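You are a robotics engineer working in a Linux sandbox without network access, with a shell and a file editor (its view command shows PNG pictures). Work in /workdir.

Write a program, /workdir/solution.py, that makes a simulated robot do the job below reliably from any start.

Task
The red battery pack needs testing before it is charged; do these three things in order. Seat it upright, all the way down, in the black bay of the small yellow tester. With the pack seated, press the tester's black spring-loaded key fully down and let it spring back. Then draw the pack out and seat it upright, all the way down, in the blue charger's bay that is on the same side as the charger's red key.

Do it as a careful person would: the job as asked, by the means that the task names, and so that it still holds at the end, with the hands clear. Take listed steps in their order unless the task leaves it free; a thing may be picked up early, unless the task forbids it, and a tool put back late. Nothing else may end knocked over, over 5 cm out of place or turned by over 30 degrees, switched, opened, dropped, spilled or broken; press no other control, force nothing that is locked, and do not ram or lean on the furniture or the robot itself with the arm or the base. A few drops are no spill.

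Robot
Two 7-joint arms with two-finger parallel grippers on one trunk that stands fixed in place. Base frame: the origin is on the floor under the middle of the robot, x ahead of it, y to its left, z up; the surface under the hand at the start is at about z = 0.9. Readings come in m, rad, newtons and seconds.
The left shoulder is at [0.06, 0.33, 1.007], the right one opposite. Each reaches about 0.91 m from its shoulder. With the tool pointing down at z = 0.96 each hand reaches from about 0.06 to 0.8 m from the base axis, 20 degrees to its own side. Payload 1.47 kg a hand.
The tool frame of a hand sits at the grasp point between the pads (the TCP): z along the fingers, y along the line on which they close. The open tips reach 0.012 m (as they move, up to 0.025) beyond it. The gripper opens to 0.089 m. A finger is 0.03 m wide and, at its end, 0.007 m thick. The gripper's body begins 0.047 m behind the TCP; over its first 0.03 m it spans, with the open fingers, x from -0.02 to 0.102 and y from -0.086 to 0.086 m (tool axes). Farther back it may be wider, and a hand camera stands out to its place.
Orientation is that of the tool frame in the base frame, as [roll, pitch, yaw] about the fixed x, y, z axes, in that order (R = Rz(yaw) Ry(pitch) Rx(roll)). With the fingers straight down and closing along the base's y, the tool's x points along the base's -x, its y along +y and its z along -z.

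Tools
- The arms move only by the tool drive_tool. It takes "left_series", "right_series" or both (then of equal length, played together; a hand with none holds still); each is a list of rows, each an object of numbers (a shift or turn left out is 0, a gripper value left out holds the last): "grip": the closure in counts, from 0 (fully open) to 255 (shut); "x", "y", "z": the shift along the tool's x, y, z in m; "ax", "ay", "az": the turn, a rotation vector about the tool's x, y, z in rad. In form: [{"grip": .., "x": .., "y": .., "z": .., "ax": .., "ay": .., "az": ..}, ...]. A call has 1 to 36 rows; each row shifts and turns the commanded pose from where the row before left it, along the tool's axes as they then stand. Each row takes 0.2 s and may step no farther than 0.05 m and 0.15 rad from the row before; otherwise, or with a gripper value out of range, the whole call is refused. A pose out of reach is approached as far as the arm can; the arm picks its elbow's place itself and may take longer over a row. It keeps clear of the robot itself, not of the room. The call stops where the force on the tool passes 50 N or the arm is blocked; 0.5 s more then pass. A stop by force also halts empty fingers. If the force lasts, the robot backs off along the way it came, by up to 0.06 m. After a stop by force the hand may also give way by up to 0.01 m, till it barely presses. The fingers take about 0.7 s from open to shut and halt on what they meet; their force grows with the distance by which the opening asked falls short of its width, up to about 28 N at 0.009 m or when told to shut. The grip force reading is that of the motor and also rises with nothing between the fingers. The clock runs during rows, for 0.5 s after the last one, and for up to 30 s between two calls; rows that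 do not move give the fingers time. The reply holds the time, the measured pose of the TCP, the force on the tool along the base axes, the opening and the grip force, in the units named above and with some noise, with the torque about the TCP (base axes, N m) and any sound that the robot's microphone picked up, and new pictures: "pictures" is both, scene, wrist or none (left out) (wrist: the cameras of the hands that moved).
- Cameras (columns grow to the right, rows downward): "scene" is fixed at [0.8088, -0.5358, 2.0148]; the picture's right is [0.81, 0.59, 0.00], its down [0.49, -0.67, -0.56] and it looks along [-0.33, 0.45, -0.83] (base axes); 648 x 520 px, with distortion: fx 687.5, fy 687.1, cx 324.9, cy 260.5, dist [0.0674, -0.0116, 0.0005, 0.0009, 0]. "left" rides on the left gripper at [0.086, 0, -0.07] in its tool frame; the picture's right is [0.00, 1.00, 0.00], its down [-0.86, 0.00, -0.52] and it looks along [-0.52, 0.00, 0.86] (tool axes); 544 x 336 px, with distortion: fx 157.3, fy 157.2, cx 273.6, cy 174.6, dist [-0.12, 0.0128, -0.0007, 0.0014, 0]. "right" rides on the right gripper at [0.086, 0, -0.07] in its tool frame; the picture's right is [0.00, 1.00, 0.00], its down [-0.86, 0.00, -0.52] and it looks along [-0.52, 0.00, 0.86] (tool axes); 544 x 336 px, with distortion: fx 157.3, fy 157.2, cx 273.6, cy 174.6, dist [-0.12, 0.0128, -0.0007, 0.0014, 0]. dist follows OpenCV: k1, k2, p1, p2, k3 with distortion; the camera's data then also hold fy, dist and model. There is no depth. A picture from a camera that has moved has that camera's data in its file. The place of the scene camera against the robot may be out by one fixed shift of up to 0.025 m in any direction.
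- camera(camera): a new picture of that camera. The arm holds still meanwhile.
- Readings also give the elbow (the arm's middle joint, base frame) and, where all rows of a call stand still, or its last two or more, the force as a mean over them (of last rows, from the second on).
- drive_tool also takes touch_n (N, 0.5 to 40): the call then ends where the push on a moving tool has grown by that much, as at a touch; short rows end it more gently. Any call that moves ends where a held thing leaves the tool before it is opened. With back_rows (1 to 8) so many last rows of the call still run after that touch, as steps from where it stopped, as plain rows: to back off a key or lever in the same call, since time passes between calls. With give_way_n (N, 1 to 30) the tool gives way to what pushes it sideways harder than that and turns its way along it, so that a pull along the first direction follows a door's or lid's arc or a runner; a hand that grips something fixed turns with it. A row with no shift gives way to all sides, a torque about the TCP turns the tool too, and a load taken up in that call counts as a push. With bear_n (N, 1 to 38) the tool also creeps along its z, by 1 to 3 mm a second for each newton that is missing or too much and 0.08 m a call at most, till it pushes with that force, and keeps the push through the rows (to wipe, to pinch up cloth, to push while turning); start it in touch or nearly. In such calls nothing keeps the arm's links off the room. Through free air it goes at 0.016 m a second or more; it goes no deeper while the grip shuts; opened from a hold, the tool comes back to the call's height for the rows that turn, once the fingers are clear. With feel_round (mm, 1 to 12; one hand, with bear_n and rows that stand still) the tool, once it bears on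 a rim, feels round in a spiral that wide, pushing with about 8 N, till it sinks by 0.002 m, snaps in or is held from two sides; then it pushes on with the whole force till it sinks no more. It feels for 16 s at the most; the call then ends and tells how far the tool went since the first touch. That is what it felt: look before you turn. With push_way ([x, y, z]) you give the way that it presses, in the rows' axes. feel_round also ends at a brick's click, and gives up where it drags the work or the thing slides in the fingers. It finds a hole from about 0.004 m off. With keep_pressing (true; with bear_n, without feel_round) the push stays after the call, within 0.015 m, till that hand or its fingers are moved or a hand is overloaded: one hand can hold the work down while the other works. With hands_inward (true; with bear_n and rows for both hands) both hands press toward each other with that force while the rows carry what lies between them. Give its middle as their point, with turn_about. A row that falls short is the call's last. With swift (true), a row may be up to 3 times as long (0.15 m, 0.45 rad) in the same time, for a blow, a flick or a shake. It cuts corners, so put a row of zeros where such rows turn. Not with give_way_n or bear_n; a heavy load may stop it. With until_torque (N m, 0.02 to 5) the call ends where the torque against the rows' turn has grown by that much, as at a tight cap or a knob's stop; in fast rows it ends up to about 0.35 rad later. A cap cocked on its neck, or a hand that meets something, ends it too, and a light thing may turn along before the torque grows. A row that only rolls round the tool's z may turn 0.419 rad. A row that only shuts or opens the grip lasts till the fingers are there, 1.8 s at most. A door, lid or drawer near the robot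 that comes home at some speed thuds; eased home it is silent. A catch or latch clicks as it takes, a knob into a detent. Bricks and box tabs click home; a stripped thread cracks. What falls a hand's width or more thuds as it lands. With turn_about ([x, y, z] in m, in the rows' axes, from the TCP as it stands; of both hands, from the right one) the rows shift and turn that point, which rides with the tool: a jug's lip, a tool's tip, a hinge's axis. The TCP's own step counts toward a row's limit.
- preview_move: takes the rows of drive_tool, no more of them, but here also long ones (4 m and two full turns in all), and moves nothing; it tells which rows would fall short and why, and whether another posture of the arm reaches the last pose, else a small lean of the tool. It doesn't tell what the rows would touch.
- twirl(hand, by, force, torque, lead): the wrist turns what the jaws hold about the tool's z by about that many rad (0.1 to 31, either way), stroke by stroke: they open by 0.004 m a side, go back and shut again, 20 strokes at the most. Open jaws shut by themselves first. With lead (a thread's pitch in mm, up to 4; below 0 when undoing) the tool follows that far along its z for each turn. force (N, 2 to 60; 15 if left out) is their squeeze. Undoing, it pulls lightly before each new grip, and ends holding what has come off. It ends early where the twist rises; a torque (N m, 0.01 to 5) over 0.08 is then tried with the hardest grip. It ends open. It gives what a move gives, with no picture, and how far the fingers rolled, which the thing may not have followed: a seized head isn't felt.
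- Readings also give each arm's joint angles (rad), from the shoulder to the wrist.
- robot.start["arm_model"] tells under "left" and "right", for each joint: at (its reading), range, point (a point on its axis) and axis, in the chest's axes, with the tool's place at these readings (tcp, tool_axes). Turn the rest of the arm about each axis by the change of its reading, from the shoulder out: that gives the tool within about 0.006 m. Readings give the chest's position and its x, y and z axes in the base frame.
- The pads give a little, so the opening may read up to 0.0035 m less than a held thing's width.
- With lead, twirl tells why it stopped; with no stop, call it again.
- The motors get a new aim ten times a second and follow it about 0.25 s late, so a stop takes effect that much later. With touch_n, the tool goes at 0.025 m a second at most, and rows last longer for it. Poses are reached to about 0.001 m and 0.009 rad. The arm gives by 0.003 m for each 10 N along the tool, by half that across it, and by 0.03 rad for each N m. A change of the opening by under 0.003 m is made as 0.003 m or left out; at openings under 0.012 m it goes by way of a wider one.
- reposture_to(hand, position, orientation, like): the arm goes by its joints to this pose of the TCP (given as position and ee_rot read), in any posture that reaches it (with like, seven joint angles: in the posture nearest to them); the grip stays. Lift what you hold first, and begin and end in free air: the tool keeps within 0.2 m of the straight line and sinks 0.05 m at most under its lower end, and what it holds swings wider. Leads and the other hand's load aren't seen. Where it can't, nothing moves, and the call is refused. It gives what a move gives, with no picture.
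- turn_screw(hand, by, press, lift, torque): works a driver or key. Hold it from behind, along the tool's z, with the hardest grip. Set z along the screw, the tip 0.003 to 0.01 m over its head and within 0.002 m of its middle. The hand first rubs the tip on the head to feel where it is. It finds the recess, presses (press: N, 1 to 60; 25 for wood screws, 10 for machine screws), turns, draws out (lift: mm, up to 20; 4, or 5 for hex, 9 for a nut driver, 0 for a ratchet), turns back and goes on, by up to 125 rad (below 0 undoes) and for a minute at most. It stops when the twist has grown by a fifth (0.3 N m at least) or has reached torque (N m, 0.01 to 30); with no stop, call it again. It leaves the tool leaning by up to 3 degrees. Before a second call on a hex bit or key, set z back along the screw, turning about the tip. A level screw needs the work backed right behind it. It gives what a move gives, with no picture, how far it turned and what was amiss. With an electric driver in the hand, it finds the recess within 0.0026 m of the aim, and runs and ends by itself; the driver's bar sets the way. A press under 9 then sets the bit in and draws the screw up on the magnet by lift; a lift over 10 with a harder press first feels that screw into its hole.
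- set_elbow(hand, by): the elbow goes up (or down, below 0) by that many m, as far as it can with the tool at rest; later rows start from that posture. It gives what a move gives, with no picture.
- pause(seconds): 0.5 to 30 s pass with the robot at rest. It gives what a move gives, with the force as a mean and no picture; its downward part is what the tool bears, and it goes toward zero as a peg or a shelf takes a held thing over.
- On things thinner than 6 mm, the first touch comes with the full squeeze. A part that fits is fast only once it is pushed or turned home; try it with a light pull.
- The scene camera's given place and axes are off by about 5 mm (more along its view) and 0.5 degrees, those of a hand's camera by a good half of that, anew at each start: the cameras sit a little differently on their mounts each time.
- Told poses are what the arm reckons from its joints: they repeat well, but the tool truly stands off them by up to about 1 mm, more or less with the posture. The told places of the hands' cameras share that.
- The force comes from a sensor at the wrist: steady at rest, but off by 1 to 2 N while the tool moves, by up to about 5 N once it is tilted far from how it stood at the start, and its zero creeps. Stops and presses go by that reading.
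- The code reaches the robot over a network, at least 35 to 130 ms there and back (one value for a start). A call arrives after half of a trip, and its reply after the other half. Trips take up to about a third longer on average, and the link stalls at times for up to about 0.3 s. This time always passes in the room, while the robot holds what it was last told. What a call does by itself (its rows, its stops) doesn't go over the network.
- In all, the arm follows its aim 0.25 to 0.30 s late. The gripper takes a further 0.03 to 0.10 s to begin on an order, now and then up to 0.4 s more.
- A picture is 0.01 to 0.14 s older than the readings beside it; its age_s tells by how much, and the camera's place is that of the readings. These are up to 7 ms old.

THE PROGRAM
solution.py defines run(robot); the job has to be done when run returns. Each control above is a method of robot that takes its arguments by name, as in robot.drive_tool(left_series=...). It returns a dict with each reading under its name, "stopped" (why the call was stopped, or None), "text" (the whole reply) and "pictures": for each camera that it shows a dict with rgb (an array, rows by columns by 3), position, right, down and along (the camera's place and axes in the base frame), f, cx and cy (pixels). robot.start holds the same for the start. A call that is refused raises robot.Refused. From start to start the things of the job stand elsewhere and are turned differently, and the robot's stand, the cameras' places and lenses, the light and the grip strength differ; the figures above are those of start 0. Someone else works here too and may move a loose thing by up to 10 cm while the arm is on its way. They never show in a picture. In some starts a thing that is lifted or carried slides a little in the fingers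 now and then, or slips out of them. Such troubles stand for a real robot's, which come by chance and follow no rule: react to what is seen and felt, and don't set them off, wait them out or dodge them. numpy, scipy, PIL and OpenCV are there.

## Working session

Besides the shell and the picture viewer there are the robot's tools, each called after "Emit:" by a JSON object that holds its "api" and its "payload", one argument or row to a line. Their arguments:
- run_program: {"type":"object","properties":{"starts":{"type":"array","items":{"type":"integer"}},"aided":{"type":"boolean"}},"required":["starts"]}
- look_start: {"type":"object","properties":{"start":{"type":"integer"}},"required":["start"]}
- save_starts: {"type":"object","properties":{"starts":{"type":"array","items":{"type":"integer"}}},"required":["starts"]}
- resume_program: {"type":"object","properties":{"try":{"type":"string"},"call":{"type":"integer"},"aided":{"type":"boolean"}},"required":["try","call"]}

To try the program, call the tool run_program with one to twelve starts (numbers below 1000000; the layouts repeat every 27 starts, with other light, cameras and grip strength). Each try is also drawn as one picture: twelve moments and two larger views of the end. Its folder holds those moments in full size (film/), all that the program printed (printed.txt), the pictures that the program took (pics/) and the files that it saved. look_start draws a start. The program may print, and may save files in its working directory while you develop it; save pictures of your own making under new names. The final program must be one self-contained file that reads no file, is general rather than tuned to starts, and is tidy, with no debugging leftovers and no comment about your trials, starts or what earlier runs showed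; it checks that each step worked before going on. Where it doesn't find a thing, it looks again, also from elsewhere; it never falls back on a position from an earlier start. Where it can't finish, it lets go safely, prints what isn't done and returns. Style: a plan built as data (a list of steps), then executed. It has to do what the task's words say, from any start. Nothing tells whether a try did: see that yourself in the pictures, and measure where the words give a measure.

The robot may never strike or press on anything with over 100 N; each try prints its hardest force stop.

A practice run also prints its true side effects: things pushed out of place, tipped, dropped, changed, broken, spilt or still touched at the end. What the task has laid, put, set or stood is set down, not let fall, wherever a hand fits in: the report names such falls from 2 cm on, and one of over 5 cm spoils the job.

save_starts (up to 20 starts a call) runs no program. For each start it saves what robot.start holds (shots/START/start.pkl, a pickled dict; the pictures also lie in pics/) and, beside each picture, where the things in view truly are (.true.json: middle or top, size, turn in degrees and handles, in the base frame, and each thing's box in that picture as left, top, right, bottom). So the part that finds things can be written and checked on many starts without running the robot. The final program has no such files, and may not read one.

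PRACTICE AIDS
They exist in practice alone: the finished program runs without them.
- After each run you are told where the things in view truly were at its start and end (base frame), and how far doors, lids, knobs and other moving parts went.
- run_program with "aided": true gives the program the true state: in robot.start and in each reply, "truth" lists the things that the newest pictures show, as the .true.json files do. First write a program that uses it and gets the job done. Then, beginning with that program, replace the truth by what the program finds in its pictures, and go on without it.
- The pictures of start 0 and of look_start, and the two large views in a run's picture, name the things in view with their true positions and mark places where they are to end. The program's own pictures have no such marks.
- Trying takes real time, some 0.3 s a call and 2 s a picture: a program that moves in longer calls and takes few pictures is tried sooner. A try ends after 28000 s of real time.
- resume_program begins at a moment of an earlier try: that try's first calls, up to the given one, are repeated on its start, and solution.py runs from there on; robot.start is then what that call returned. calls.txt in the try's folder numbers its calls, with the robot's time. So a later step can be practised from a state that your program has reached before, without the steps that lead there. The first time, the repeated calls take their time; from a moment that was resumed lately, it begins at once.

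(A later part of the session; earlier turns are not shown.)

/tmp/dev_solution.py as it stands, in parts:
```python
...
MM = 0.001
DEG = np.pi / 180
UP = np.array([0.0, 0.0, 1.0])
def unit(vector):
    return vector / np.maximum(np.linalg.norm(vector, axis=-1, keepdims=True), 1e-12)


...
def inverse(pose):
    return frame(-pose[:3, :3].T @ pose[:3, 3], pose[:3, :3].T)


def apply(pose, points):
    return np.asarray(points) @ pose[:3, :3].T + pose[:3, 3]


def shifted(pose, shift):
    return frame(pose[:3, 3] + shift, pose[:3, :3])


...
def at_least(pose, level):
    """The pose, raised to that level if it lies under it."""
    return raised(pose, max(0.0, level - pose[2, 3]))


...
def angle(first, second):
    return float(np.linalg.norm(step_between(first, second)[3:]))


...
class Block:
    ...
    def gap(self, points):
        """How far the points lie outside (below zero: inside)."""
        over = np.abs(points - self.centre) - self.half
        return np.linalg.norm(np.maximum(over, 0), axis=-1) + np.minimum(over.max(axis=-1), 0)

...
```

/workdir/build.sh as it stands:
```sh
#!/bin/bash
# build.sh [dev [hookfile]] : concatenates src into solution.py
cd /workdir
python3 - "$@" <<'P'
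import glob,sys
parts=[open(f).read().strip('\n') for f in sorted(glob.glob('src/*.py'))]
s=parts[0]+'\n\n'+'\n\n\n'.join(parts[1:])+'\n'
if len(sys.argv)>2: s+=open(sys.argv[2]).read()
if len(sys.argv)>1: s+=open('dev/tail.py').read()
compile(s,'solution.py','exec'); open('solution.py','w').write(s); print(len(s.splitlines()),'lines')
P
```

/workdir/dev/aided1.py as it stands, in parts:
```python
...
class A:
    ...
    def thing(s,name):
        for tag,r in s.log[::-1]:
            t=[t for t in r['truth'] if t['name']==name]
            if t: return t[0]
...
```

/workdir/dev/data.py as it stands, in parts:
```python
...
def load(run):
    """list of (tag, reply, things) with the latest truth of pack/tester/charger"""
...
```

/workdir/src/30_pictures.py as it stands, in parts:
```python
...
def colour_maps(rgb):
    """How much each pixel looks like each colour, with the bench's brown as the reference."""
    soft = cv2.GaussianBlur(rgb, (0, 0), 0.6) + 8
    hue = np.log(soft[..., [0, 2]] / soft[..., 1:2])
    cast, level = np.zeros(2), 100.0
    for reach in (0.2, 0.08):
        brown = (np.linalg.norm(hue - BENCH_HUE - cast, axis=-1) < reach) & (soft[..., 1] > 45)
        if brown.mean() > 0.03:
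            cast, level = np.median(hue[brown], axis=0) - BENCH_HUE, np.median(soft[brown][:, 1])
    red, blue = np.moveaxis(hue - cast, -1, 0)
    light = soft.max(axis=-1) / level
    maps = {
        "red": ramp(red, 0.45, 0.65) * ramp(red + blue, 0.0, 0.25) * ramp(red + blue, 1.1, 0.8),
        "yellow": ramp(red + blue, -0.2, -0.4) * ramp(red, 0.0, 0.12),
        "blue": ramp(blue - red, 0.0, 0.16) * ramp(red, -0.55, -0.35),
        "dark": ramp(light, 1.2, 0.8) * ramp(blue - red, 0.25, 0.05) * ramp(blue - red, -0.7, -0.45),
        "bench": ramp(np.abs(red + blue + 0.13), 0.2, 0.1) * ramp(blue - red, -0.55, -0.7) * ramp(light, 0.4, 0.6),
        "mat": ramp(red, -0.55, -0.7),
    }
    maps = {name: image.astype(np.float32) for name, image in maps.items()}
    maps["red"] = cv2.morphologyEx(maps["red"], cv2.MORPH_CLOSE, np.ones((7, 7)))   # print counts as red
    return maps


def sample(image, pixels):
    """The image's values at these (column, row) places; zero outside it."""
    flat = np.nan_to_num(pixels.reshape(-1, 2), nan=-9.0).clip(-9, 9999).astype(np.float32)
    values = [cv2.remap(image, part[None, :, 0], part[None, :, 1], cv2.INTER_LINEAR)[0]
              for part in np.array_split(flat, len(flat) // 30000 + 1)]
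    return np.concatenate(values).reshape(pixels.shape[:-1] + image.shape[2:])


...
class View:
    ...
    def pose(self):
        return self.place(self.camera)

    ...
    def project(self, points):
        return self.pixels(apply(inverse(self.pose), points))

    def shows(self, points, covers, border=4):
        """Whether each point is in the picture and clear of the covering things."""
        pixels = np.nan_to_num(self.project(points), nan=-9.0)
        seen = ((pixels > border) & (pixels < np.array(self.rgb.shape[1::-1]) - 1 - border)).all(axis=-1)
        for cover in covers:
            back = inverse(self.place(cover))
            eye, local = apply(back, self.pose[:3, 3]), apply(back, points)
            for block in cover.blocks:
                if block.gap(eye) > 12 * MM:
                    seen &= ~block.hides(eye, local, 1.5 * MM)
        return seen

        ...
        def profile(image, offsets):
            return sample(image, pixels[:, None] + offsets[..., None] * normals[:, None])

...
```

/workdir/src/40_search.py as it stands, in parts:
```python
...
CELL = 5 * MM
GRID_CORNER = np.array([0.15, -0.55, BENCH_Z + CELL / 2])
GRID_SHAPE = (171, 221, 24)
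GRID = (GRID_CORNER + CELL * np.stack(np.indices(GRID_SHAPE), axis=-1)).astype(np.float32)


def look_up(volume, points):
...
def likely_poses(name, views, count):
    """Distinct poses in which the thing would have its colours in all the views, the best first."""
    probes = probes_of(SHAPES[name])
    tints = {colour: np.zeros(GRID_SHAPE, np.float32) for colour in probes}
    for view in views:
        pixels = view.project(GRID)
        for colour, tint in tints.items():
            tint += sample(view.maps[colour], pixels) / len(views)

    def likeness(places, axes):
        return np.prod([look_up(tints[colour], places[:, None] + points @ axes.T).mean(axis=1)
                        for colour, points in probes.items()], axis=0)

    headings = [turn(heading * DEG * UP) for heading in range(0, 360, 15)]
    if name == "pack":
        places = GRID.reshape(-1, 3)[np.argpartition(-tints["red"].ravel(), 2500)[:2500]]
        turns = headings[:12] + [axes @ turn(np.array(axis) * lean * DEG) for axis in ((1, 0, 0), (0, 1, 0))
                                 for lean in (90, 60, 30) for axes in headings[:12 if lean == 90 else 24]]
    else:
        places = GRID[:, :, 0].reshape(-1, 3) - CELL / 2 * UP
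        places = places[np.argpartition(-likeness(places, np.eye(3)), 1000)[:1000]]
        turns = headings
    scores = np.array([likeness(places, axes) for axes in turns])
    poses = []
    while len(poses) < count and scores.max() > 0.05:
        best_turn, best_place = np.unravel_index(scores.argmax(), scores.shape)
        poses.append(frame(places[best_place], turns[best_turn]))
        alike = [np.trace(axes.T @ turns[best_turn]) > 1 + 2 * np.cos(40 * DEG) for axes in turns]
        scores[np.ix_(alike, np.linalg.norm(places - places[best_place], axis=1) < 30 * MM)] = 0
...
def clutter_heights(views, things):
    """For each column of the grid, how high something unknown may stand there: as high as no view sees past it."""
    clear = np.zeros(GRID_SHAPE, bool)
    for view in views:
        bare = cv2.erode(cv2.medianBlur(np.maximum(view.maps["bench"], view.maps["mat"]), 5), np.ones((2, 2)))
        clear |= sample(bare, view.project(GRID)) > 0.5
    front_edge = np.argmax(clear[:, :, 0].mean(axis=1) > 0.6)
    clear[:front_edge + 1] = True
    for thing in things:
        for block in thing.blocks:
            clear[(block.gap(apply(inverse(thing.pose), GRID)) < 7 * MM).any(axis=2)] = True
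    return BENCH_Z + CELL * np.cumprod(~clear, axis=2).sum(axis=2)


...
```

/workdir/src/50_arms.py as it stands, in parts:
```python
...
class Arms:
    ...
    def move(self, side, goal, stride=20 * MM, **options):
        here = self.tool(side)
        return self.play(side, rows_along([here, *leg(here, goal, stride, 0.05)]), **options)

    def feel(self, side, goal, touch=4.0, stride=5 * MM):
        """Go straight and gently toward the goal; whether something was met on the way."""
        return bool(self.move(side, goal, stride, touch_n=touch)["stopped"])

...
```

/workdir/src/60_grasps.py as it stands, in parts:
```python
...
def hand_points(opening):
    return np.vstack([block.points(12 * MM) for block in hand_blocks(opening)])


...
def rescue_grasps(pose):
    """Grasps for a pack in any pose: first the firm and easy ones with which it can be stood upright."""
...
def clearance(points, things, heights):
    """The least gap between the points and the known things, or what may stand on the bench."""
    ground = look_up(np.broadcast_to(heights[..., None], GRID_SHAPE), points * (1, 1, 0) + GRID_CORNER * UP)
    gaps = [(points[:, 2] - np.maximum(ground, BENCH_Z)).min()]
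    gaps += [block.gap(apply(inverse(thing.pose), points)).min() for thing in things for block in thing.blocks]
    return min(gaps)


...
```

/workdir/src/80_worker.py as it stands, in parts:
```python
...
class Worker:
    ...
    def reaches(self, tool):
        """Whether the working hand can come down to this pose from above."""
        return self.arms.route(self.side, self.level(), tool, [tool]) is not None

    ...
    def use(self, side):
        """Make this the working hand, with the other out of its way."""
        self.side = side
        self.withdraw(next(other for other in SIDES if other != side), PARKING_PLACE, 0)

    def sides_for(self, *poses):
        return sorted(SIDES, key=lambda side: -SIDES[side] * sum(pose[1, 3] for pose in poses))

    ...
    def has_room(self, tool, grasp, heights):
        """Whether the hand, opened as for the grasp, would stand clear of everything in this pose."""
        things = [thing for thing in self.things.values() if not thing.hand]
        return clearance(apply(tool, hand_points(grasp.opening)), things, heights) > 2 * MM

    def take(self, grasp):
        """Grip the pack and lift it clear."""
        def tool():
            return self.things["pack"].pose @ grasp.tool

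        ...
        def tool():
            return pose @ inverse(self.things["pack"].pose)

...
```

```bash
cd /workdir && cat src/80_worker.py src/90_plan.py
```

```text
# ---------------------------------------------------------------- the skills

TRAVEL_Z = 1.065   # the TCP crosses the bench no lower than this
CARRY_Z = 1.005    # and what it holds no lower than this
LOOK_Z = 1.01      # the TCP's height for a close look with the fingers straight down
LOOKOUTS = ((0.48, 0.15, 1.12), (0.58, 0.12, 1.15), (0.38, 0.22, 1.14))   # of the left hand; the right one mirrors it
PARKING_PLACE = (0.30, 0.42, 1.18)
SEATING_TILTS = (25, 35, 46, 54)
PROBES = ((0, 0), (0, 0), (2.2, 0), (-2.2, 0), (4.4, 0), (-4.4, 0), (0, 2), (0, -2))   # mm, to find a missed bay
PAD_CORNER = np.array([-13.5, 0, 25]) * MM   # the point of the shut fingers that presses the key
KEY_FORCE = 9.0                              # N, well over what the key's spring takes


class Worker:
    """The skills that the plan is made of."""

    def __init__(self, robot):
        self.arms = Arms(robot)
        self.eyes = Eyes(self.arms)
        self.things = self.eyes.things
        self.views = self.eyes.first_views   # those that show the bench as it now is
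        self.lookouts = itertools.cycle(LOOKOUTS)
        self.trued_up = False
        self.side = "left"
        self.bays = {"tester": TESTER_BAY}
        self.grasp = None
        self.tried = []                      # the tool's poses for all the grasps so far

    # -- getting about

    def holding(self):
        return "pack" in self.things and self.things["pack"].hand is not None

    def level(self):
        """The height at which the working hand clears everything, with what it holds."""
        if not self.holding():
            return TRAVEL_Z
        return max(TRAVEL_Z, CARRY_Z + np.linalg.norm(apply(self.things["pack"].pose, PACK.vertices), axis=1).max())

    def reaches(self, tool):
        """Whether the working hand can come down to this pose from above."""
        return self.arms.route(self.side, self.level(), tool, [tool]) is not None

    def fly_over(self, tool):
        self.arms.fly(self.side, self.level(), tool, [tool])

    def rise(self):
        self.arms.move(self.side, at_least(self.arms.tool(self.side), self.level()))

    def withdraw(self, side, place, tilt):
        """Take an empty hand to a place on its own side, if need be by a change of posture."""
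        goal = frame(np.array(place) * (1, SIDES[side], 1), tool_axes(0, tilt))
        if distance(self.arms.tool(side), goal) < 10 * MM:
            return
        try:
            self.arms.fly(side, TRAVEL_Z + 40 * MM, goal)
        except Setback:
            self.arms.move(side, at_least(self.arms.tool(side), TRAVEL_Z + 0.1))
            self.arms.reposture(side, at_least(goal, TRAVEL_Z + 0.1))

    def use(self, side):
        """Make this the working hand, with the other out of its way."""
        self.side = side
        self.withdraw(next(other for other in SIDES if other != side), PARKING_PLACE, 0)

    def sides_for(self, *poses):
        return sorted(SIDES, key=lambda side: -SIDES[side] * sum(pose[1, 3] for pose in poses))

    # -- looking

    def look(self, side, scene=False):
        views = self.eyes.look(side, scene)
        self.views += views
        return views

    def look_round(self):
        """Gather the views of all the cameras, with both hands open at the next lookout."""
        place, order = next(self.lookouts), sorted(SIDES, key=lambda side: side != self.side)
        for side in order:
            self.withdraw(side, place, 30 * DEG)
            self.arms.grip(side, FULLY_OPEN)
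        views = self.look(order[0]) + self.look(order[1], scene=True)
        for side, view in zip(order, views):
            if side not in self.eyes.pads:
                self.eyes.true_up_on_pads(view)

    def survey(self):
        """Find the tester, the charger and the pack, from other places too where one doesn't show."""
        self.things.clear()
        if not self.views:
            self.look_round()
        for looks_left in reversed(range(len(LOOKOUTS))):
            self.look_round()
            if looks_left and len(self.eyes.pads) < len(SIDES):
                continue
            views = [view for view in self.views if self.trued_up or view.camera.hand]
            if all([name in self.things or self.eyes.search(name, views) for name in ("tester", "charger", "pack")]):
                self.bays["charger"] = self.bays.get("charger") or red_key_bay(views, self.things["charger"])
                if self.bays["charger"]:
                    if not self.trued_up:
                        self.eyes.true_up_on_things(self.views)
                        self.trued_up = True
                    return
        missing = [name for name in SHAPES if name not in self.things]
        raise Setback(f"the {missing[0]} is not to be seen" if missing else "the charger's red key is not to be seen")

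    def confirm(self, name, view):
        """Refine the pose of a free thing, which has to be about where it was; a fallen one needs several views."""
        others = [other for other in self.views if other is not view and self.things[name].spread != RESTING]
        if not self.eyes.track(name, [view], others):
            raise Setback(f"the {name} is no longer where it was")

    def look_at(self, name):
        views = self.look(self.side)
        self.confirm(name, views[0])
        return views

    def study_pack(self):
        """Look at the pack's label from close by, to learn its top and its poles; whether it could be read."""
        pose = self.things["pack"].pose
        faces = sorted((pose[:3, 0], -pose[:3, 0]), key=lambda normal: -normal @ (0.3, 0, 1))
        over = [*pose[:2, 3], max(LOOK_Z, apply(pose, PACK.vertices)[:, 2].max() + 45 * MM)]
        for tilt, normal in itertools.product((0, 30 * DEG), faces):
            tool = frame(over, tool_axes(np.arctan2(normal[1], normal[0] + 0.5 * normal[2]), tilt))
            if normal[2] > -0.5 and self.reaches(tool):
                self.fly_over(tool)
                self.arms.feel(self.side, tool)
                views = self.look(self.side, scene=True)
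                if self.things["pack"].spread != RESTING or not self.eyes.track("pack", views[:1]):
                    self.eyes.search("pack", self.views)
                    self.confirm("pack", views[0])
                read = read_label(views[0], self.things["pack"].pose)
                if read is not None:
                    self.things["pack"].guess = self.things["pack"].pose = read
                    return True
        return False

    def seat_of(self, name):
        return seat_in(self.things[name], self.bays[name])

    def is_seated(self, name):
        pack, seat = self.things["pack"], self.seat_of(name)
        return not pack.hand and distance(pack.pose, seat) < SEAT_SLACK and abs(pack.pose[2, 2]) > np.cos(5 * DEG)

    # -- handling the pack

    def has_room(self, tool, grasp, heights):
        """Whether the hand, opened as for the grasp, would stand clear of everything in this pose."""
        things = [thing for thing in self.things.values() if not thing.hand]
        return clearance(apply(tool, hand_points(grasp.opening)), things, heights) > 2 * MM

    def take(self, grasp):
        """Grip the pack and lift it clear."""
        def tool():
            return self.things["pack"].pose @ grasp.tool

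        self.grasp = grasp
        self.tried.append(tool())
        self.fly_over(tool())
        self.arms.grip(self.side, grasp.opening)
        self.look_at("pack")
        self.arms.move(self.side, at_least(tool(), self.arms.tool(self.side)[2, 3]))
        self.arms.feel(self.side, tool())
        if distance(self.arms.tool(self.side), tool()) > 7 * MM:
            raise Setback("the fingers met something on the way down to the pack")
        if self.things["pack"].spread == RESTING:
            self.look_at("pack")
        self.arms.settle(self.side, at_least(tool(), self.arms.tool(self.side)[2, 3] - 2 * MM))
        self.things["pack"] = held_pack(self.side, inverse(self.arms.tool(self.side)) @ self.things["pack"].pose)
        self.arms.grip(self.side, 0)
        if abs(self.arms.opening(self.side) - grasp.width) > 4 * MM:
            self.release()
            raise Setback("the fingers did not close on the pack")
        self.rise()
        self.look_at_hold()

    def look_at_hold(self, scene=False):
        """Check that the pack is still in the hand, and see how it lies there."""
        views = self.look(self.side, scene)
        if self.arms.opening(self.side) < 12 * MM:
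            raise Setback("the pack has slipped out")
        self.eyes.track_held(views)
        return views

    def release(self):
        pose = self.arms.tool(self.side) @ self.things["pack"].pose
        self.arms.grip(self.side, self.grasp.opening)
        self.things["pack"] = Thing([PACK], pose, ASKEW)
        self.rise()

    def lay_down(self, pose):
        """Lower the held pack toward this pose till it rests, and let go."""
        def tool():
            return pose @ inverse(self.things["pack"].pose)

        self.fly_over(tool())
        self.look_at_hold()
        self.fly_over(tool())
        if not self.arms.feel(self.side, raised(tool(), 4 * MM)):
            self.arms.feel(self.side, raised(tool(), -30 * MM), stride=2 * MM)
        self.release()

    def set_down(self):
        """Put the held pack on an open spot of the bench: upright if the grasp allows, and easy to take again."""
        self.rise()
        self.look_at_hold(scene=True)
        heights = clutter_heights(self.views, [thing for thing in self.things.values() if not thing.hand])
        tool_in_pack = inverse(self.things["pack"].pose)
        attitudes = resting_attitudes(tool_in_pack, self.grasp.opening, -3 * MM)
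        for attitude, spot in itertools.product(attitudes, open_spots(self.views)[:8]):
            poses = [standing(spot + (half_size(attitude)[2] + 6 * MM) * UP, heading * DEG) @ inverse(attitude)
                     for heading in range(0, 360, 45)]
            for pose in sorted(poses, key=lambda pose: 3 * pose[0, 2] - pose[0, 0]):
                if self.has_room(pose @ tool_in_pack, self.grasp, heights) and self.reaches(pose @ tool_in_pack):
                    self.lay_down(pose)
                    return
        raise Setback("there is no spot within reach for the pack")

    def take_for_seating(self, name, sides, heights):
        """Take the upright pack with a grasp that also reaches into this device's bay; whether there is one."""
        for side in sides:
            self.use(side)
            for grasp in (grasp_of(frame(), tilt * DEG) for tilt in SEATING_TILTS):
                tool, seated = self.things["pack"].pose @ grasp.tool, self.seat_of(name) @ grasp.tool
                farthest = shifted(at_least(seated, TRAVEL_Z + 20 * MM), (10 * MM, 0, 0))
                if (self.has_room(tool, grasp, heights) and self.reaches(tool)
                        and self.arms.route(side, TRAVEL_Z, farthest, [seated])):
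                    self.take(grasp)
                    return True
        return False

    def take_anyhow(self, heights):
        """Take a fallen or ill-placed pack with the best grasp that has room; those already tried come last."""
        def times_tried(grasp):
            return sum(distance(tool, pose @ grasp.tool) < 8 * MM and angle(tool, pose @ grasp.tool) < 15 * DEG
                       for tool in self.tried)

        pose = self.things["pack"].pose
        grasps = [grasp for grasp in rescue_grasps(pose) if self.has_room(pose @ grasp.tool, grasp, heights)]
        for side in self.sides_for(pose):
            self.use(side)
            out_of_reach = []
            for grasp in sorted(grasps, key=times_tried):
                if all(angle(grasp.tool, tool) > DEG for tool in out_of_reach):
                    if self.reaches(pose @ grasp.tool):
                        self.take(grasp)
                        return
                    out_of_reach.append(grasp.tool)
        raise Setback("the hands can't get at the pack")

    def fetch(self, name):
        """Take the pack so that it can go into this device's bay. A fallen or ill-placed pack is first stood well."""
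        sides = self.sides_for(self.things["pack"].pose, self.seat_of(name))
        known = self.is_seated("tester")
        if known:
            self.things["pack"] = self.eyes.pack_at_rest(self.seat_of("tester"))
        else:
            self.use(sides[0])
            known = self.study_pack()
        heights = clutter_heights(self.views, self.things.values())
        if not (known and lean_of(self.things["pack"].pose) < 20 * DEG and self.take_for_seating(name, sides, heights)):
            self.take_anyhow(heights)
            self.set_down()
            raise Setback("the pack had to be set down anew")

    def insert(self, name):
        """Lower the held pack into the device's bay till it meets the floor."""
        def tool(height, aside=(0, 0)):
            return self.seat_of(name) @ frame([*np.array(aside) * MM, height]) @ inverse(self.things["pack"].pose)

        def height():
            return (self.arms.tool(self.side) @ self.things["pack"].pose)[2, 3] - self.seat_of(name)[2, 3]

        def look():
            views = self.look_at_hold(scene=True)
            if not (self.eyes.track(name, views[:1]) or self.eyes.search(name, views)):
                raise Setback(f"the {name} is no longer to be seen")

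        self.fly_over(at_least(tool(0, (-60, 0)), self.level()))
        look()
        for _ in range(3):
            self.fly_over(tool(0))
            look()
            if np.linalg.norm((self.arms.tool(self.side) - tool(0))[:2, 3]) < 8 * MM:
                break
        foot = apply(self.things["pack"].pose, -PACK.half[2] * UP)
        self.arms.feel(self.side, tool(BAY_DEPTH + 12 * MM))
        for aside in PROBES:
            if height() < BAY_DEPTH + 8 * MM:
                self.arms.move(self.side, raised(self.arms.tool(self.side), BAY_DEPTH + 10 * MM - height()))
            look()
            above = tool(BAY_DEPTH + 5 * MM, aside)
            if self.arms.feel(self.side, above, stride=2 * MM) or self.arms.settle(self.side, above, foot):
                continue
            for touch in (3.5, 7.0):
                met = self.arms.feel(self.side, raised(self.arms.tool(self.side), -height() - 8 * MM), touch, 2 * MM)
                if height() < 3 * MM and met:
                    return
                if height() > BAY_DEPTH - 3 * MM:
                    break
        raise Setback(f"the pack does not go down in the {name}'s bay")

    def check_seated(self, name):
        """Look from above whether the free pack stands upright and all the way down in the device's bay."""
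        views = self.look_at(name)
        self.things["pack"] = Thing([PACK], self.seat_of(name), (5, 5, 3, 1, 1, 5))
        if not (self.eyes.track("pack", views) and self.is_seated(name)):
            raise Setback(f"the pack is not seated in the {name}")

    # -- the steps

    def seat(self, name):
        if not self.is_seated(name):
            self.fetch(name)
            self.insert(name)
            self.release()
            self.check_seated(name)

    def press_key(self):
        """Press the tester's key with a corner of the shut fingers till it clicks and stops, and let it up."""
        def tool(heading, tilt):
            top = TESTER_KEY.centre + TESTER_KEY.half[2] * UP
            return self.things["tester"].pose @ frame(top, tool_axes(heading * DEG, tilt * DEG)) @ frame(-PAD_CORNER)

        def press(depth, stride, **options):
            reply = self.arms.move(self.side, raised(self.arms.tool(self.side), -depth), stride, **options)
            return str(reply.get("heard"))

        self.seat("tester")
        for side, way in itertools.product(self.sides_for(self.seat_of("tester"), self.arms.tool(self.side)),
                                           ((-15, 30), (-15, 45), (90, 30))):
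            self.use(side)
            if self.reaches(tool(*way)):
                break
        self.fly_over(tool(*way))
        self.check_seated("tester")
        self.arms.grip(self.side, 0)
        above = raised(tool(*way), 6 * MM)
        self.arms.move(self.side, at_least(above, self.arms.tool(self.side)[2, 3]))
        if self.arms.feel(self.side, above) or self.arms.settle(self.side, above, PAD_CORNER):
            raise Setback("the fingers met something on the way down to the key")
        rest = self.arms.push(self.side)
        sounds = press(16 * MM, 2 * MM, touch_n=5)
        for _ in range(6):
            if self.arms.push(self.side) - rest < KEY_FORCE:
                sounds += press(3 * MM, 1.5 * MM)
        down = "click" in sounds and self.arms.push(self.side) - rest >= KEY_FORCE
        self.arms.move(self.side, raised(self.arms.tool(self.side), 20 * MM), 4 * MM)
        self.rise()
        if not down:
            raise Setback("the key did not go fully down")
        self.check_seated("tester")

    def clear_hands(self):
        """Set down what is held, and take the working hand up and away."""
        self.arms.play(self.side, [{}])
        if self.holding() and self.arms.opening(self.side) > 12 * MM:
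            self.set_down()
        self.things.pop("pack", None)
        self.views = []
        self.rise()
        self.withdraw(self.side, LOOKOUTS[0], 30 * DEG)

    def let_go(self):
        """On giving up: clear the hands, if need be by putting the pack back where it was taken."""
        with contextlib.suppress(Setback):
            self.clear_hands()
        with contextlib.suppress(Setback):
            if self.holding():
                self.lay_down(self.tried[-1] @ inverse(self.grasp.tool))
# ---------------------------------------------------------------- the plan

Step = namedtuple("Step", "words skill arguments")

PLAN = [
    Step("find the pack, the tester and the charger", Worker.survey, ()),
    Step("seat the pack in the tester", Worker.seat, ("tester",)),
    Step("press the tester's key", Worker.press_key, ()),
    Step("seat the pack in the charger, on the side of its red key", Worker.seat, ("charger",)),
    Step("clear the hands", Worker.clear_hands, ()),
]
ATTEMPTS = 30


def carry_out(step, worker):
    """Do the step; after a setback clear the hands, look again and begin it anew. Whether it was done."""
    for attempt in range(ATTEMPTS):
        try:
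            if attempt:
                worker.clear_hands()
                worker.survey()
            step.skill(worker, *step.arguments)
            return True
        except Setback as setback:
            print(f"Setback ({step.words}): {setback}")
    return False


def run(robot):
    worker = Worker(robot)
    for index, step in enumerate(PLAN):
        if not carry_out(step, worker):
            worker.let_go()
            print("Not done: " + "; ".join(left.words for left in PLAN[index:]))
            return
    print("Done: the pack is tested and seated in the charger.")
```

```bash
cd /workdir && cp -r src src_bak_1724 && grep -n "maps\[" src/*.py && grep -n "\.rgb" src/*.py && cat dev/tail.py && cat dev/v4.py && cat dev/replay.py && cat dev/n.sh
```

```text
src/30_pictures.py:30:    maps["red"] = cv2.morphologyEx(maps["red"], cv2.MORPH_CLOSE, np.ones((7, 7)))   # print counts as red
src/30_pictures.py:119:        share, colours = (cv2.blur(profile(image, ticks[None]), (5, 1)) for image in (self.maps[colour], self.rgb))
src/40_search.py:33:            tint += sample(view.maps[colour], pixels) / len(views)
src/40_search.py:66:            score += sample(view.maps[colour], view.pixels(local - shifts[:, None])).mean(axis=1)
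src/40_search.py:74:        bare = cv2.erode(cv2.medianBlur(np.maximum(view.maps["bench"], view.maps["mat"]), 5), np.ones((2, 2)))
src/40_search.py:104:        red.append(max(sample(view.maps["red"], view.project(front)).mean() for view in views))
src/60_grasps.py:79:    bare = [sample(cv2.blur(view.maps["bench"], (3, 3)), view.project(ground)) > 0.6 for view in views]
src/30_pictures.py:56:        self.rgb = np.asarray(picture["rgb"], np.float32)
src/30_pictures.py:57:        self.maps = colour_maps(self.rgb)
src/30_pictures.py:87:        seen = ((pixels > border) & (pixels < np.array(self.rgb.shape[1::-1]) - 1 - border)).all(axis=-1)
src/30_pictures.py:119:        share, colours = (cv2.blur(profile(image, ticks[None]), (5, 1)) for image in (self.maps[colour], self.rgb))
src/30_pictures.py:126:            colours = profile(self.rgb, offsets[:, None] + window)
src/40_search.py:90:    colours = [sample(view.rgb, view.project(apply(end, strip))) for end in ends]


# ---- development recorder (not part of the final program)
import pickle as _pickle, time as _time, traceback as _tb, sys as _sys
_TEST = globals().get('_TEST', {})
class _Rec:
    def __init__(s, robot):
        s.r, s.start, s.Refused, s.log = robot, robot.start, robot.Refused, [('start', {}, robot.start, '')]
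        s.f = open('notes.txt', 'w'); s.worker = None; s.t = 0
    def note(s, *a): print(f'[{len(s.log)} {s.t}]', *a, file=s.f, flush=True)
    def __getattr__(s, name):
        def call(**kw):
            fr = _sys._getframe(1); names = []
            while fr: names.append(fr.f_code.co_name); fr = fr.f_back
            where = '>'.join(n for n in names[:names.index('carry_out') if 'carry_out' in names else 4][::-1] if n not in ('play', 'order', 'fly_over', '<genexpr>', '<listcomp>'))
            where = where.replace('look>look', 'look')
            if _TEST.get('hook'): kw = _TEST['hook'](s, name, where, kw) or kw
            try: rep = getattr(s.r, name)(**kw)
            except s.Refused as e:
                s.log.append((name, kw, str(e), where)); s.note(where, 'REFUSED', e); raise
            s.log.append((name, kw, rep, where)); s.t = rep.get('time', s.t)
            if name == 'preview_move':
                if 'short' in rep['text']: s.note(where, rep['text'][:170])
            else:
                h = 'left' if 'left_series' in kw or kw.get('hand') == 'left' else 'right'
                s.note(where, h[0], np.round(np.array(rep[h + '_position']) * 1000, 1), 'F', rep[h + '_contact_force'], 'w', rep[h + '_gripper_width'], 'q7', rep[h + '_joint angles'][6], rep.get('heard') or '', (rep['stopped'] or '')[:70])
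            return rep
        return call
_run, _fit = run, fit
def run(robot):
    rec = _Rec(robot)
    def spy(name):
        f = getattr(Eyes, name)
        def g(self, *a):
            rec.worker = self; del best[:]
            out = f(self, *a); n = a[0] if isinstance(a[0], str) else 'pack'; t = self.things.get(n)
            if t is not None:
                p = self.arms.tool(t.hand) @ t.pose if t.hand else t.pose
                tr = [x for x in rec.log[-1][2].get('truth', []) if x['name'] == 'battery pack' and np.linalg.norm(np.array(x['centre']) - p[:3, 3]) < 0.04] if n == 'pack' else []
                rec.note('   ', name, n, out, np.round(sorted(best)[::-1][:3], 2), np.round(p[:3, 3] * 1000, 1), round(heading_of(p) / DEG, 1), 'lean', round(lean_of(p) / DEG, 1), 'ASKEW' if t.spread == ASKEW else '', 'slid ' + str(np.round(step_between(t.guess, t.pose)[[0, 2, 4]] / [MM, MM, DEG], 1)) if t.hand else '', *[('TRUE', x['centre'], x['yaw'], x['tilt']) for x in tr])
            else: rec.note('   ', name, n, out, np.round(sorted(best)[::-1][:3], 2))
            return out
        setattr(Eyes, name, g)
    best = []
    _agr = agreement
    def agr2(s):
        v = _agr(s)
        if _sys._getframe(1).f_code.co_name == 'track': best[:] = [v]
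        return v
    globals()['agreement'] = agr2
    def fit2(*a): best.append(_fit(*a)); return best[-1]
    globals()['fit'] = fit2
    for n in ('search', 'track', 'track_held'): spy(n)
    try: _run(rec)
    except Exception: rec.note(_tb.format_exc()); print('CRASH', _tb.format_exc()[-400:])
    finally: _pickle.dump(rec.log, open('log2.pkl', 'wb'))
from replay import *
import resource,tracemalloc
W,log,truth=state('013_start10',75); del log
print('rss',resource.getrusage(0).ru_maxrss/1e3,len(W.views))
tracemalloc.start()
for nm,f in dict(search=lambda:W.eyes.search('charger',W.views[:6]),pack=lambda:W.eyes.search('pack',W.views[:6]),clutter=lambda:clutter_heights(W.views,W.things.values())).items():
    tracemalloc.reset_peak(); t=time.time(); f(); print(nm,tracemalloc.get_traced_memory()[1]/1e6,'MB',round(time.time()-t,1),'s')
"""Replays a recorded run through the present src (same replies, in order) up to a call; returns the worker."""
from lib import *
import pickle
class Stop(Exception): pass
def state(run, upto):
    """Eyes/cameras trued as in the first survey, plus views since the last clear_hands before call `upto`."""
    log=pickle.load(open(f'../runs/{run}/log2.pkl','rb'))
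    class R: start=log[0][2]; Refused=ValueError
    W=Worker(R); truth={}
    for i,(n,kw,r,w) in enumerate(log[:upto]):
        if not isinstance(r,dict) or n=='preview_move': continue
        for t in r.get('truth',[]):
            nm=t['name']
            if nm=='battery pack' and 'tester bay' in truth and np.linalg.norm(np.array(t['centre'])-np.array(truth['tester bay']['top'])-[-0.179,-0.232,-0.005])<0.012: nm='blue'
            truth[nm]=t
        if i==0: continue
        W.arms.readings.update(r)
        if 'clear_hands>rise' in w or w.endswith('clear_hands>withdraw>fly'): W.views=[]
        if r.get('pictures'):
            side='left' if 'left_series' in kw else 'right'
            V=W.eyes.views_of({c:r['pictures'][c] for c in [side,'scene'] if c in r['pictures']})
            for v in V: v.call=i+1; v.where=w
            W.views+=V; W.side=side
            if 'survey' in w and not W.trued_up:
                W.eyes.true_up_on_pads(V[0])
                if len(V)>1:
                    hv=[v for v in W.views if v.camera.hand]
                    if all([nm in W.things or W.eyes.search(nm,hv) for nm in ('tester','charger','pack')]):
                        W.bays['charger']=red_key_bay(hv,W.things['charger']); W.eyes.true_up_on_things(W.views); W.trued_up=True
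    return W,log,truth
def heights_image(H,mark=()):
    im=cv2.applyColorMap(((H-0.9)/0.12*255).astype(np.uint8)[::-1,::-1],cv2.COLORMAP_JET); im=cv2.resize(im,None,fx=4,fy=4,interpolation=0)
    for p in mark:
        c=(p-GRID_CORNER)/CELL; cv2.circle(im,(int((GRID_SHAPE[1]-.5-c[1])*4),int((GRID_SHAPE[0]-.5-c[0])*4)),1,(255,255,255),-1)
    return im
#!/bin/bash
# n.sh run from to : condensed notes between call numbers
awk -v a=$2 -v b=$3 '{n=substr($1,2)+0} n>=a && n<=b' /workdir/runs/$1/notes.txt | grep -v "settle>\|look r\|look l\|withdraw>fly\|survey>grip\|search tester\|search charger\|clear_hands [lr]\|clear_hands>rise" | sed 's/seat>//; s/fetch>//; s/ hand would fall short//; s/; another posture.*//; s/the force on the tool changed.*/touch/; s/stopped in row/row/; s/ F \[[^,]*,[^,]*, \([^]]*\)\]/ Fz \1/; s/  */ /g; s/.TRUE., //' | cut -c1-170
```

```bash
cd /workdir && python3 - <<'P'
import re
def sub(f,a,b):
    s=open(f).read(); assert s.count(a)==1,(f,a,s.count(a)); open(f,'w').write(s.replace(a,b))
f='src/30_pictures.py'
sub(f,'''    """How much each pixel looks like each colour, with the bench's brown as the reference."""
    soft = cv2.GaussianBlur(rgb, (0, 0), 0.6) + 8''','''    """How much each pixel looks like each colour (0 to 255), with the bench's brown as the reference."""
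    soft = cv2.GaussianBlur(rgb.astype(np.float32), (0, 0), 0.6) + 8''')
sub(f,'maps = {name: image.astype(np.float32) for name, image in maps.items()}','maps = {name: np.rint(255 * image).astype(np.uint8) for name, image in maps.items()}')
sub(f,'return np.concatenate(values).reshape(pixels.shape[:-1] + image.shape[2:])','return np.concatenate(values).reshape(pixels.shape[:-1] + image.shape[2:]).astype(np.float32)')
sub(f,'self.rgb = np.asarray(picture["rgb"], np.float32)','self.rgb = np.ascontiguousarray(picture["rgb"], np.uint8)')
sub(f,'''    def shows(self''','''    def share(self, colour, points):
        """How much of this colour shows where each point lies, from 0 to 1."""
        return sample(self.maps[colour], self.project(points)) / 255

    def shows(self''')
sub(f,'''        share, colours = (cv2.blur(profile(image, ticks[None]), (5, 1)) for image in (self.maps[colour], self.rgb))
''','''        share = cv2.blur(profile(self.maps[colour], ticks[None]), (5, 1)) / 255
        colours = cv2.blur(profile(self.rgb, ticks[None]), (5, 1))
''')
f='src/40_search.py'
sub(f,'''GRID = (GRID_CORNER + CELL * np.stack(np.indices(GRID_SHAPE), axis=-1)).astype(np.float32)

''','''GRID = GRID_CORNER.astype(np.float32) + CELL * np.moveaxis(np.indices(GRID_SHAPE, np.float32), 0, -1)


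def piecewise(function, points):
    """The function's values for a great many points, worked out in pieces to save memory."""
    return np.concatenate([function(piece) for piece in np.array_split(points, 24)])

''')
sub(f,'''    tints = {colour: np.zeros(GRID_SHAPE, np.float32) for colour in probes}
    for view in views:
        pixels = view.project(GRID)
        for colour, tint in tints.items():
            tint += sample(view.maps[colour], pixels) / len(views)
''','''    tints = {colour: piecewise(lambda points: np.mean([view.share(colour, points) for view in views], axis=0), GRID)
             for colour in probes}
''')
sub(f,'places = places[np.argpartition(-likeness(places, np.eye(3)), 1000)[:1000]]','places = places[np.argpartition(-piecewise(lambda some: likeness(some, np.eye(3)), places), 1000)[:1000]]')
sub(f,'clear |= sample(bare, view.project(GRID)) > 0.5','clear |= piecewise(lambda points: sample(bare, view.project(points)) > 127, GRID)')
sub(f,'''            clear[(block.gap(apply(inverse(thing.pose), GRID)) < 7 * MM).any(axis=2)] = True
''','''            gaps = piecewise(lambda points: block.gap(apply(inverse(thing.pose), points)).min(axis=2), GRID)
            clear[gaps < 7 * MM] = True
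''')
sub(f,'red.append(max(sample(view.maps["red"], view.project(front)).mean() for view in views))','red.append(max(view.share("red", front).mean() for view in views))')
f='src/60_grasps.py'
sub(f,'view.project(ground)) > 0.6 for view in views]','view.project(ground)) > 153 for view in views]')
f='src/80_worker.py'
sub(f,'''    def has_room(self, tool, grasp, heights):
        """Whether the hand, opened as for the grasp, would stand clear of everything in this pose."""
        things = [thing for thing in self.things.values() if not thing.hand]
        return clearance(apply(tool, hand_points(grasp.opening)), things, heights) > 2 * MM
''','''    def has_room(self, tool, grasp, heights, margin=HAND_MARGIN):
        """Whether the hand, opened as for the grasp, would stand clear of everything in this pose."""
        things = [thing for thing in self.things.values() if not thing.hand]
        return clearance(apply(tool, hand_points(grasp.opening)), things, heights) > margin
''')
sub(f,'''SEATING_TILTS =''','''HAND_MARGIN = 2 * MM
SEATING_TILTS =''')
sub(f,'''        self.arms.move(self.side, at_least(tool(), self.arms.tool(self.side)[2, 3]))
        self.arms.feel(self.side, tool())
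        if distance''','''        closing = tool()[:3, 1]
        ready = shifted(tool(), 40 * MM * unit(UP - closing[2] * closing))   # from here the pads slide past its faces
        self.arms.move(self.side, at_least(ready, self.arms.tool(self.side)[2, 3]))
        if not self.arms.feel(self.side, ready):
            self.arms.feel(self.side, tool())
        if distance''')
sub(f,'''        grasps = [grasp for grasp in rescue_grasps(pose) if self.has_room(pose @ grasp.tool, grasp, heights)]
        for side in self.sides_for(pose):
            self.use(side)
            out_of_reach = []
            for grasp in sorted(grasps, key=times_tried):
                if all(angle(grasp.tool, tool) > DEG for tool in out_of_reach):
                    if self.reaches(pose @ grasp.tool):
                        self.take(grasp)
                        return
                    out_of_reach.append(grasp.tool)
''','''        grasps = sorted(rescue_grasps(pose), key=times_tried)
        for margin, side in itertools.product((HAND_MARGIN, -1 * MM), self.sides_for(pose)):
            out_of_reach = []
            for grasp in (grasp for grasp in grasps if self.has_room(pose @ grasp.tool, grasp, heights, margin)):
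                if all(angle(grasp.tool, tool) > DEG for tool in out_of_reach):
                    self.use(side)
                    if self.reaches(pose @ grasp.tool):
                        self.take(grasp)
                        return
                    out_of_reach.append(grasp.tool)
''')
P
./build.sh dev && cd dev && cat lib.py && OMP_NUM_THREADS=1 python3 v4.py; cd ..; awk 'length>120' src/*.py
```

```text
1284 lines
import glob,sys,time
for _f in sorted(glob.glob('/workdir/src/*.py')): exec(compile(open(_f).read(),_f,'exec'))
from data import *
np.set_printoptions(precision=2,suppress=True,linewidth=200)
SC=np.repeat([MM,DEG],3)
def tool(r,h): return frame(r[h+'_position'],Rotation.from_euler('xyz',r[h+'_ee_rot']).as_matrix())
def mkview(cams,r,c):
    v=View(r['pictures'][c],cams[c],{h:tool(r,h) for h in('left','right')},{h:r[h+'_gripper_width'] for h in('left','right')}); v.name=c; return v
def mkcams(r): return {c:camera_of(r['pictures'][c],*((c,tool(r,c)) if c!='scene' else ())) for c in('left','right','scene')}
def true_poses(k):
    def dev(t,off):
        hd=(t['yaw']+90)*DEG; p=np.array(t['top'])-turn(hd*UP)@off; p[2]=0.9; return standing(p,hd)
    t=k['red']
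    return {'tester':dev(k['tester bay'],[.014,.012,0]),'charger':dev(k['charger right bay'],[.008,-.026,0]),'pack':standing(t['centre'],(t['yaw']+90)*DEG)}
def true_things(k): return {n:Thing(SHAPES[n],p,RESTING) for n,p in true_poses(k).items()}
def draw(v,things,box=None,scale=4,E=(),gamma=0.7):
    im=cv2.resize((255*(v.rgb[:,:,::-1]/255)**gamma).astype(np.uint8),None,fx=scale,fy=scale,interpolation=cv2.INTER_CUBIC); allp=[]
    for t in things:
        for b in t.blocks:
            if not b.colour: continue
            pts,px,n=v.outline(b,v.place(t))
            for q in px:
                if np.isfinite(q).all(): cv2.circle(im,tuple(((q+.5)*scale).astype(int)),1,(255,255,255),-1); allp.append(q)
    for e in E:
        for q in e.pixels: cv2.circle(im,tuple(((q+.5)*scale).astype(int)),1,(0,255,0),-1)
    if box:
        box=np.array([box,box]) if np.isscalar(box) else np.array(box)
        c=np.mean(allp,0) if allp else np.array([270,170]); x,y=np.clip(c-box/2,0,np.array(v.rgb.shape[1::-1])-box).astype(int)
        im=im[y*scale:(y+box[1])*scale,x*scale:(x+box[0])*scale]
    return np.ascontiguousarray(im)
def label(im,t): cv2.putText(im,str(t),(3,14),0,0.5,(0,255,255),1); return im
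def sheet(ims,cols,path='/workdir/dev/t.png'):
    H=max(i.shape[0] for i in ims);W=max(i.shape[1] for i in ims)
    ims=[cv2.copyMakeBorder(i,0,H-i.shape[0],0,W-i.shape[1],0) for i in ims]
    while len(ims)%cols: ims.append(ims[0]*0)
    cv2.imwrite(path,np.vstack([np.hstack(ims[k:k+cols]) for k in range(0,len(ims),cols)]))
rss 210.16 12
search 19.462186 MB 3.2 s
pack 18.926065 MB 5.5 s
clutter 16.992746 MB 1.9 s
            scores.append(agreed - 0.002 * slid - 0.02 * (swung / (3 + 0.4 * slid)) ** 2)   # it swings only as it slides
```

```bash
cd /workdir && python3 - <<'P'
def sub(f,a,b):
    s=open(f).read(); assert s.count(a)==1,(f,a,s.count(a)); open(f,'w').write(s.replace(a,b))
sub('src/70_eyes.py','''            scores.append(agreed - 0.002 * slid - 0.02 * (swung / (3 + 0.4 * slid)) ** 2)   # it swings only as it slides
''','''            scores.append(agreed - 0.002 * slid - 0.02 * (swung / (3 + 0.4 * slid)) ** 2)   # it swings only if it slid
''')
import pickle
log=pickle.load(open('runs/013_start10/log2.pkl','rb'))
print({c:(type(p['rgb']),p['rgb'].dtype,p['rgb'].shape) for c,p in log[0][2]['pictures'].items()})
P
awk 'length>120' src/*.py; ./build.sh dev; cat dev/v3.py; cd dev; OMP_NUM_THREADS=1 timeout 500 python3 v3.py 013_start10 013_start6 2>&1 | tail -30
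```

```text
{'scene': (<class 'numpy.ndarray'>, dtype('uint8'), (520, 648, 3)), 'right': (<class 'numpy.ndarray'>, dtype('uint8'), (336, 544, 3)), 'left': (<class 'numpy.ndarray'>, dtype('uint8'), (336, 544, 3))}
1284 lines
# every pack search of the recorded runs, against the truth
from replay import *
import re
for run in sys.argv[1:]:
    calls=[int(l[1:].split()[0]) for l in open(f'../runs/{run}/notes.txt') if 'search pack' in l]
    seen=set()
    for n in calls:
        W,log,truth=state(run,n); t=truth.get('battery pack')
        key=(tuple(t['centre']),W.views[-1].where)
        if key in seen or not W.trued_up: continue
        seen.add(key); W.things.pop('pack',None); sc=[]
        _fit=fit
        import lib
        def f2(*a): sc.append(_fit(*a)); return sc[-1]
        lib.fit=f2
        ok=W.eyes.search('pack',W.views); lib.fit=_fit
        if not ok: print(run,n,'NOT FOUND',t,np.round(sorted(sc)[-3:],2)); continue
        p=W.things['pack']; up=p.pose[2,:3]
        print(run,n,W.views[-1].where[-16:],'err',(p.pose[:3,3]-t['centre'])*1000,'up',up,'true',t['centre'],t['tilt'],t.get('foot_top_z'),'ASKEW' if p.spread==ASKEW else '',round(max(sc[:-1]),2),round(sc[-1],2),flush=True)
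013_start10 9 >look_round>look err [-1.16 -0.15 -0.32] up [0. 0. 1.] true [0.41, 0.025, 0.932] 0 [0.9, 0.964]  0.9 0.89
013_start10 50 >look_round>look err [-0.53 -0.1  -0.92] up [-1. -0.  0.] true [0.401, 0.085, 0.91] 90 [0.9, 0.92]  0.8 0.78
013_start10 57 >study_pack>look err [-0.06  0.35 -0.42] up [-1.  0. -0.] true [0.401, 0.085, 0.91] 90 [0.9, 0.92]  0.83 0.8
013_start10 101 >look_round>look err [-1.34  0.07  0.29] up [-0. -0.  1.] true [0.391, -0.011, 0.932] 0 [0.9, 0.964]  0.86 0.87
013_start6 9 >look_round>look err [ 0.2  -0.13 -0.09] up [-0. -0.  1.] true [0.301, 0.034, 0.932] 0 [0.9, 0.964]  0.86 0.86
013_start6 89 >look_round>look err [ 0.12 -0.32 -0.85] up [-0.22  0.25  0.94] true [0.573, 0.068, 0.979] 19 [0.942, 1.015] ASKEW 0.91 0.27
013_start6 96 >study_pack>look err [ 0.06 -0.34 -0.43] up [-0.23  0.25  0.94] true [0.573, 0.068, 0.979] 19 [0.942, 1.015] ASKEW 0.9 0.29
013_start6 122 >look_round>look err [-0.21  0.11 -0.45] up [0. 0. 1.] true [0.578, 0.062, 0.969] 0 [0.937, 1.001]  0.88 0.88
```

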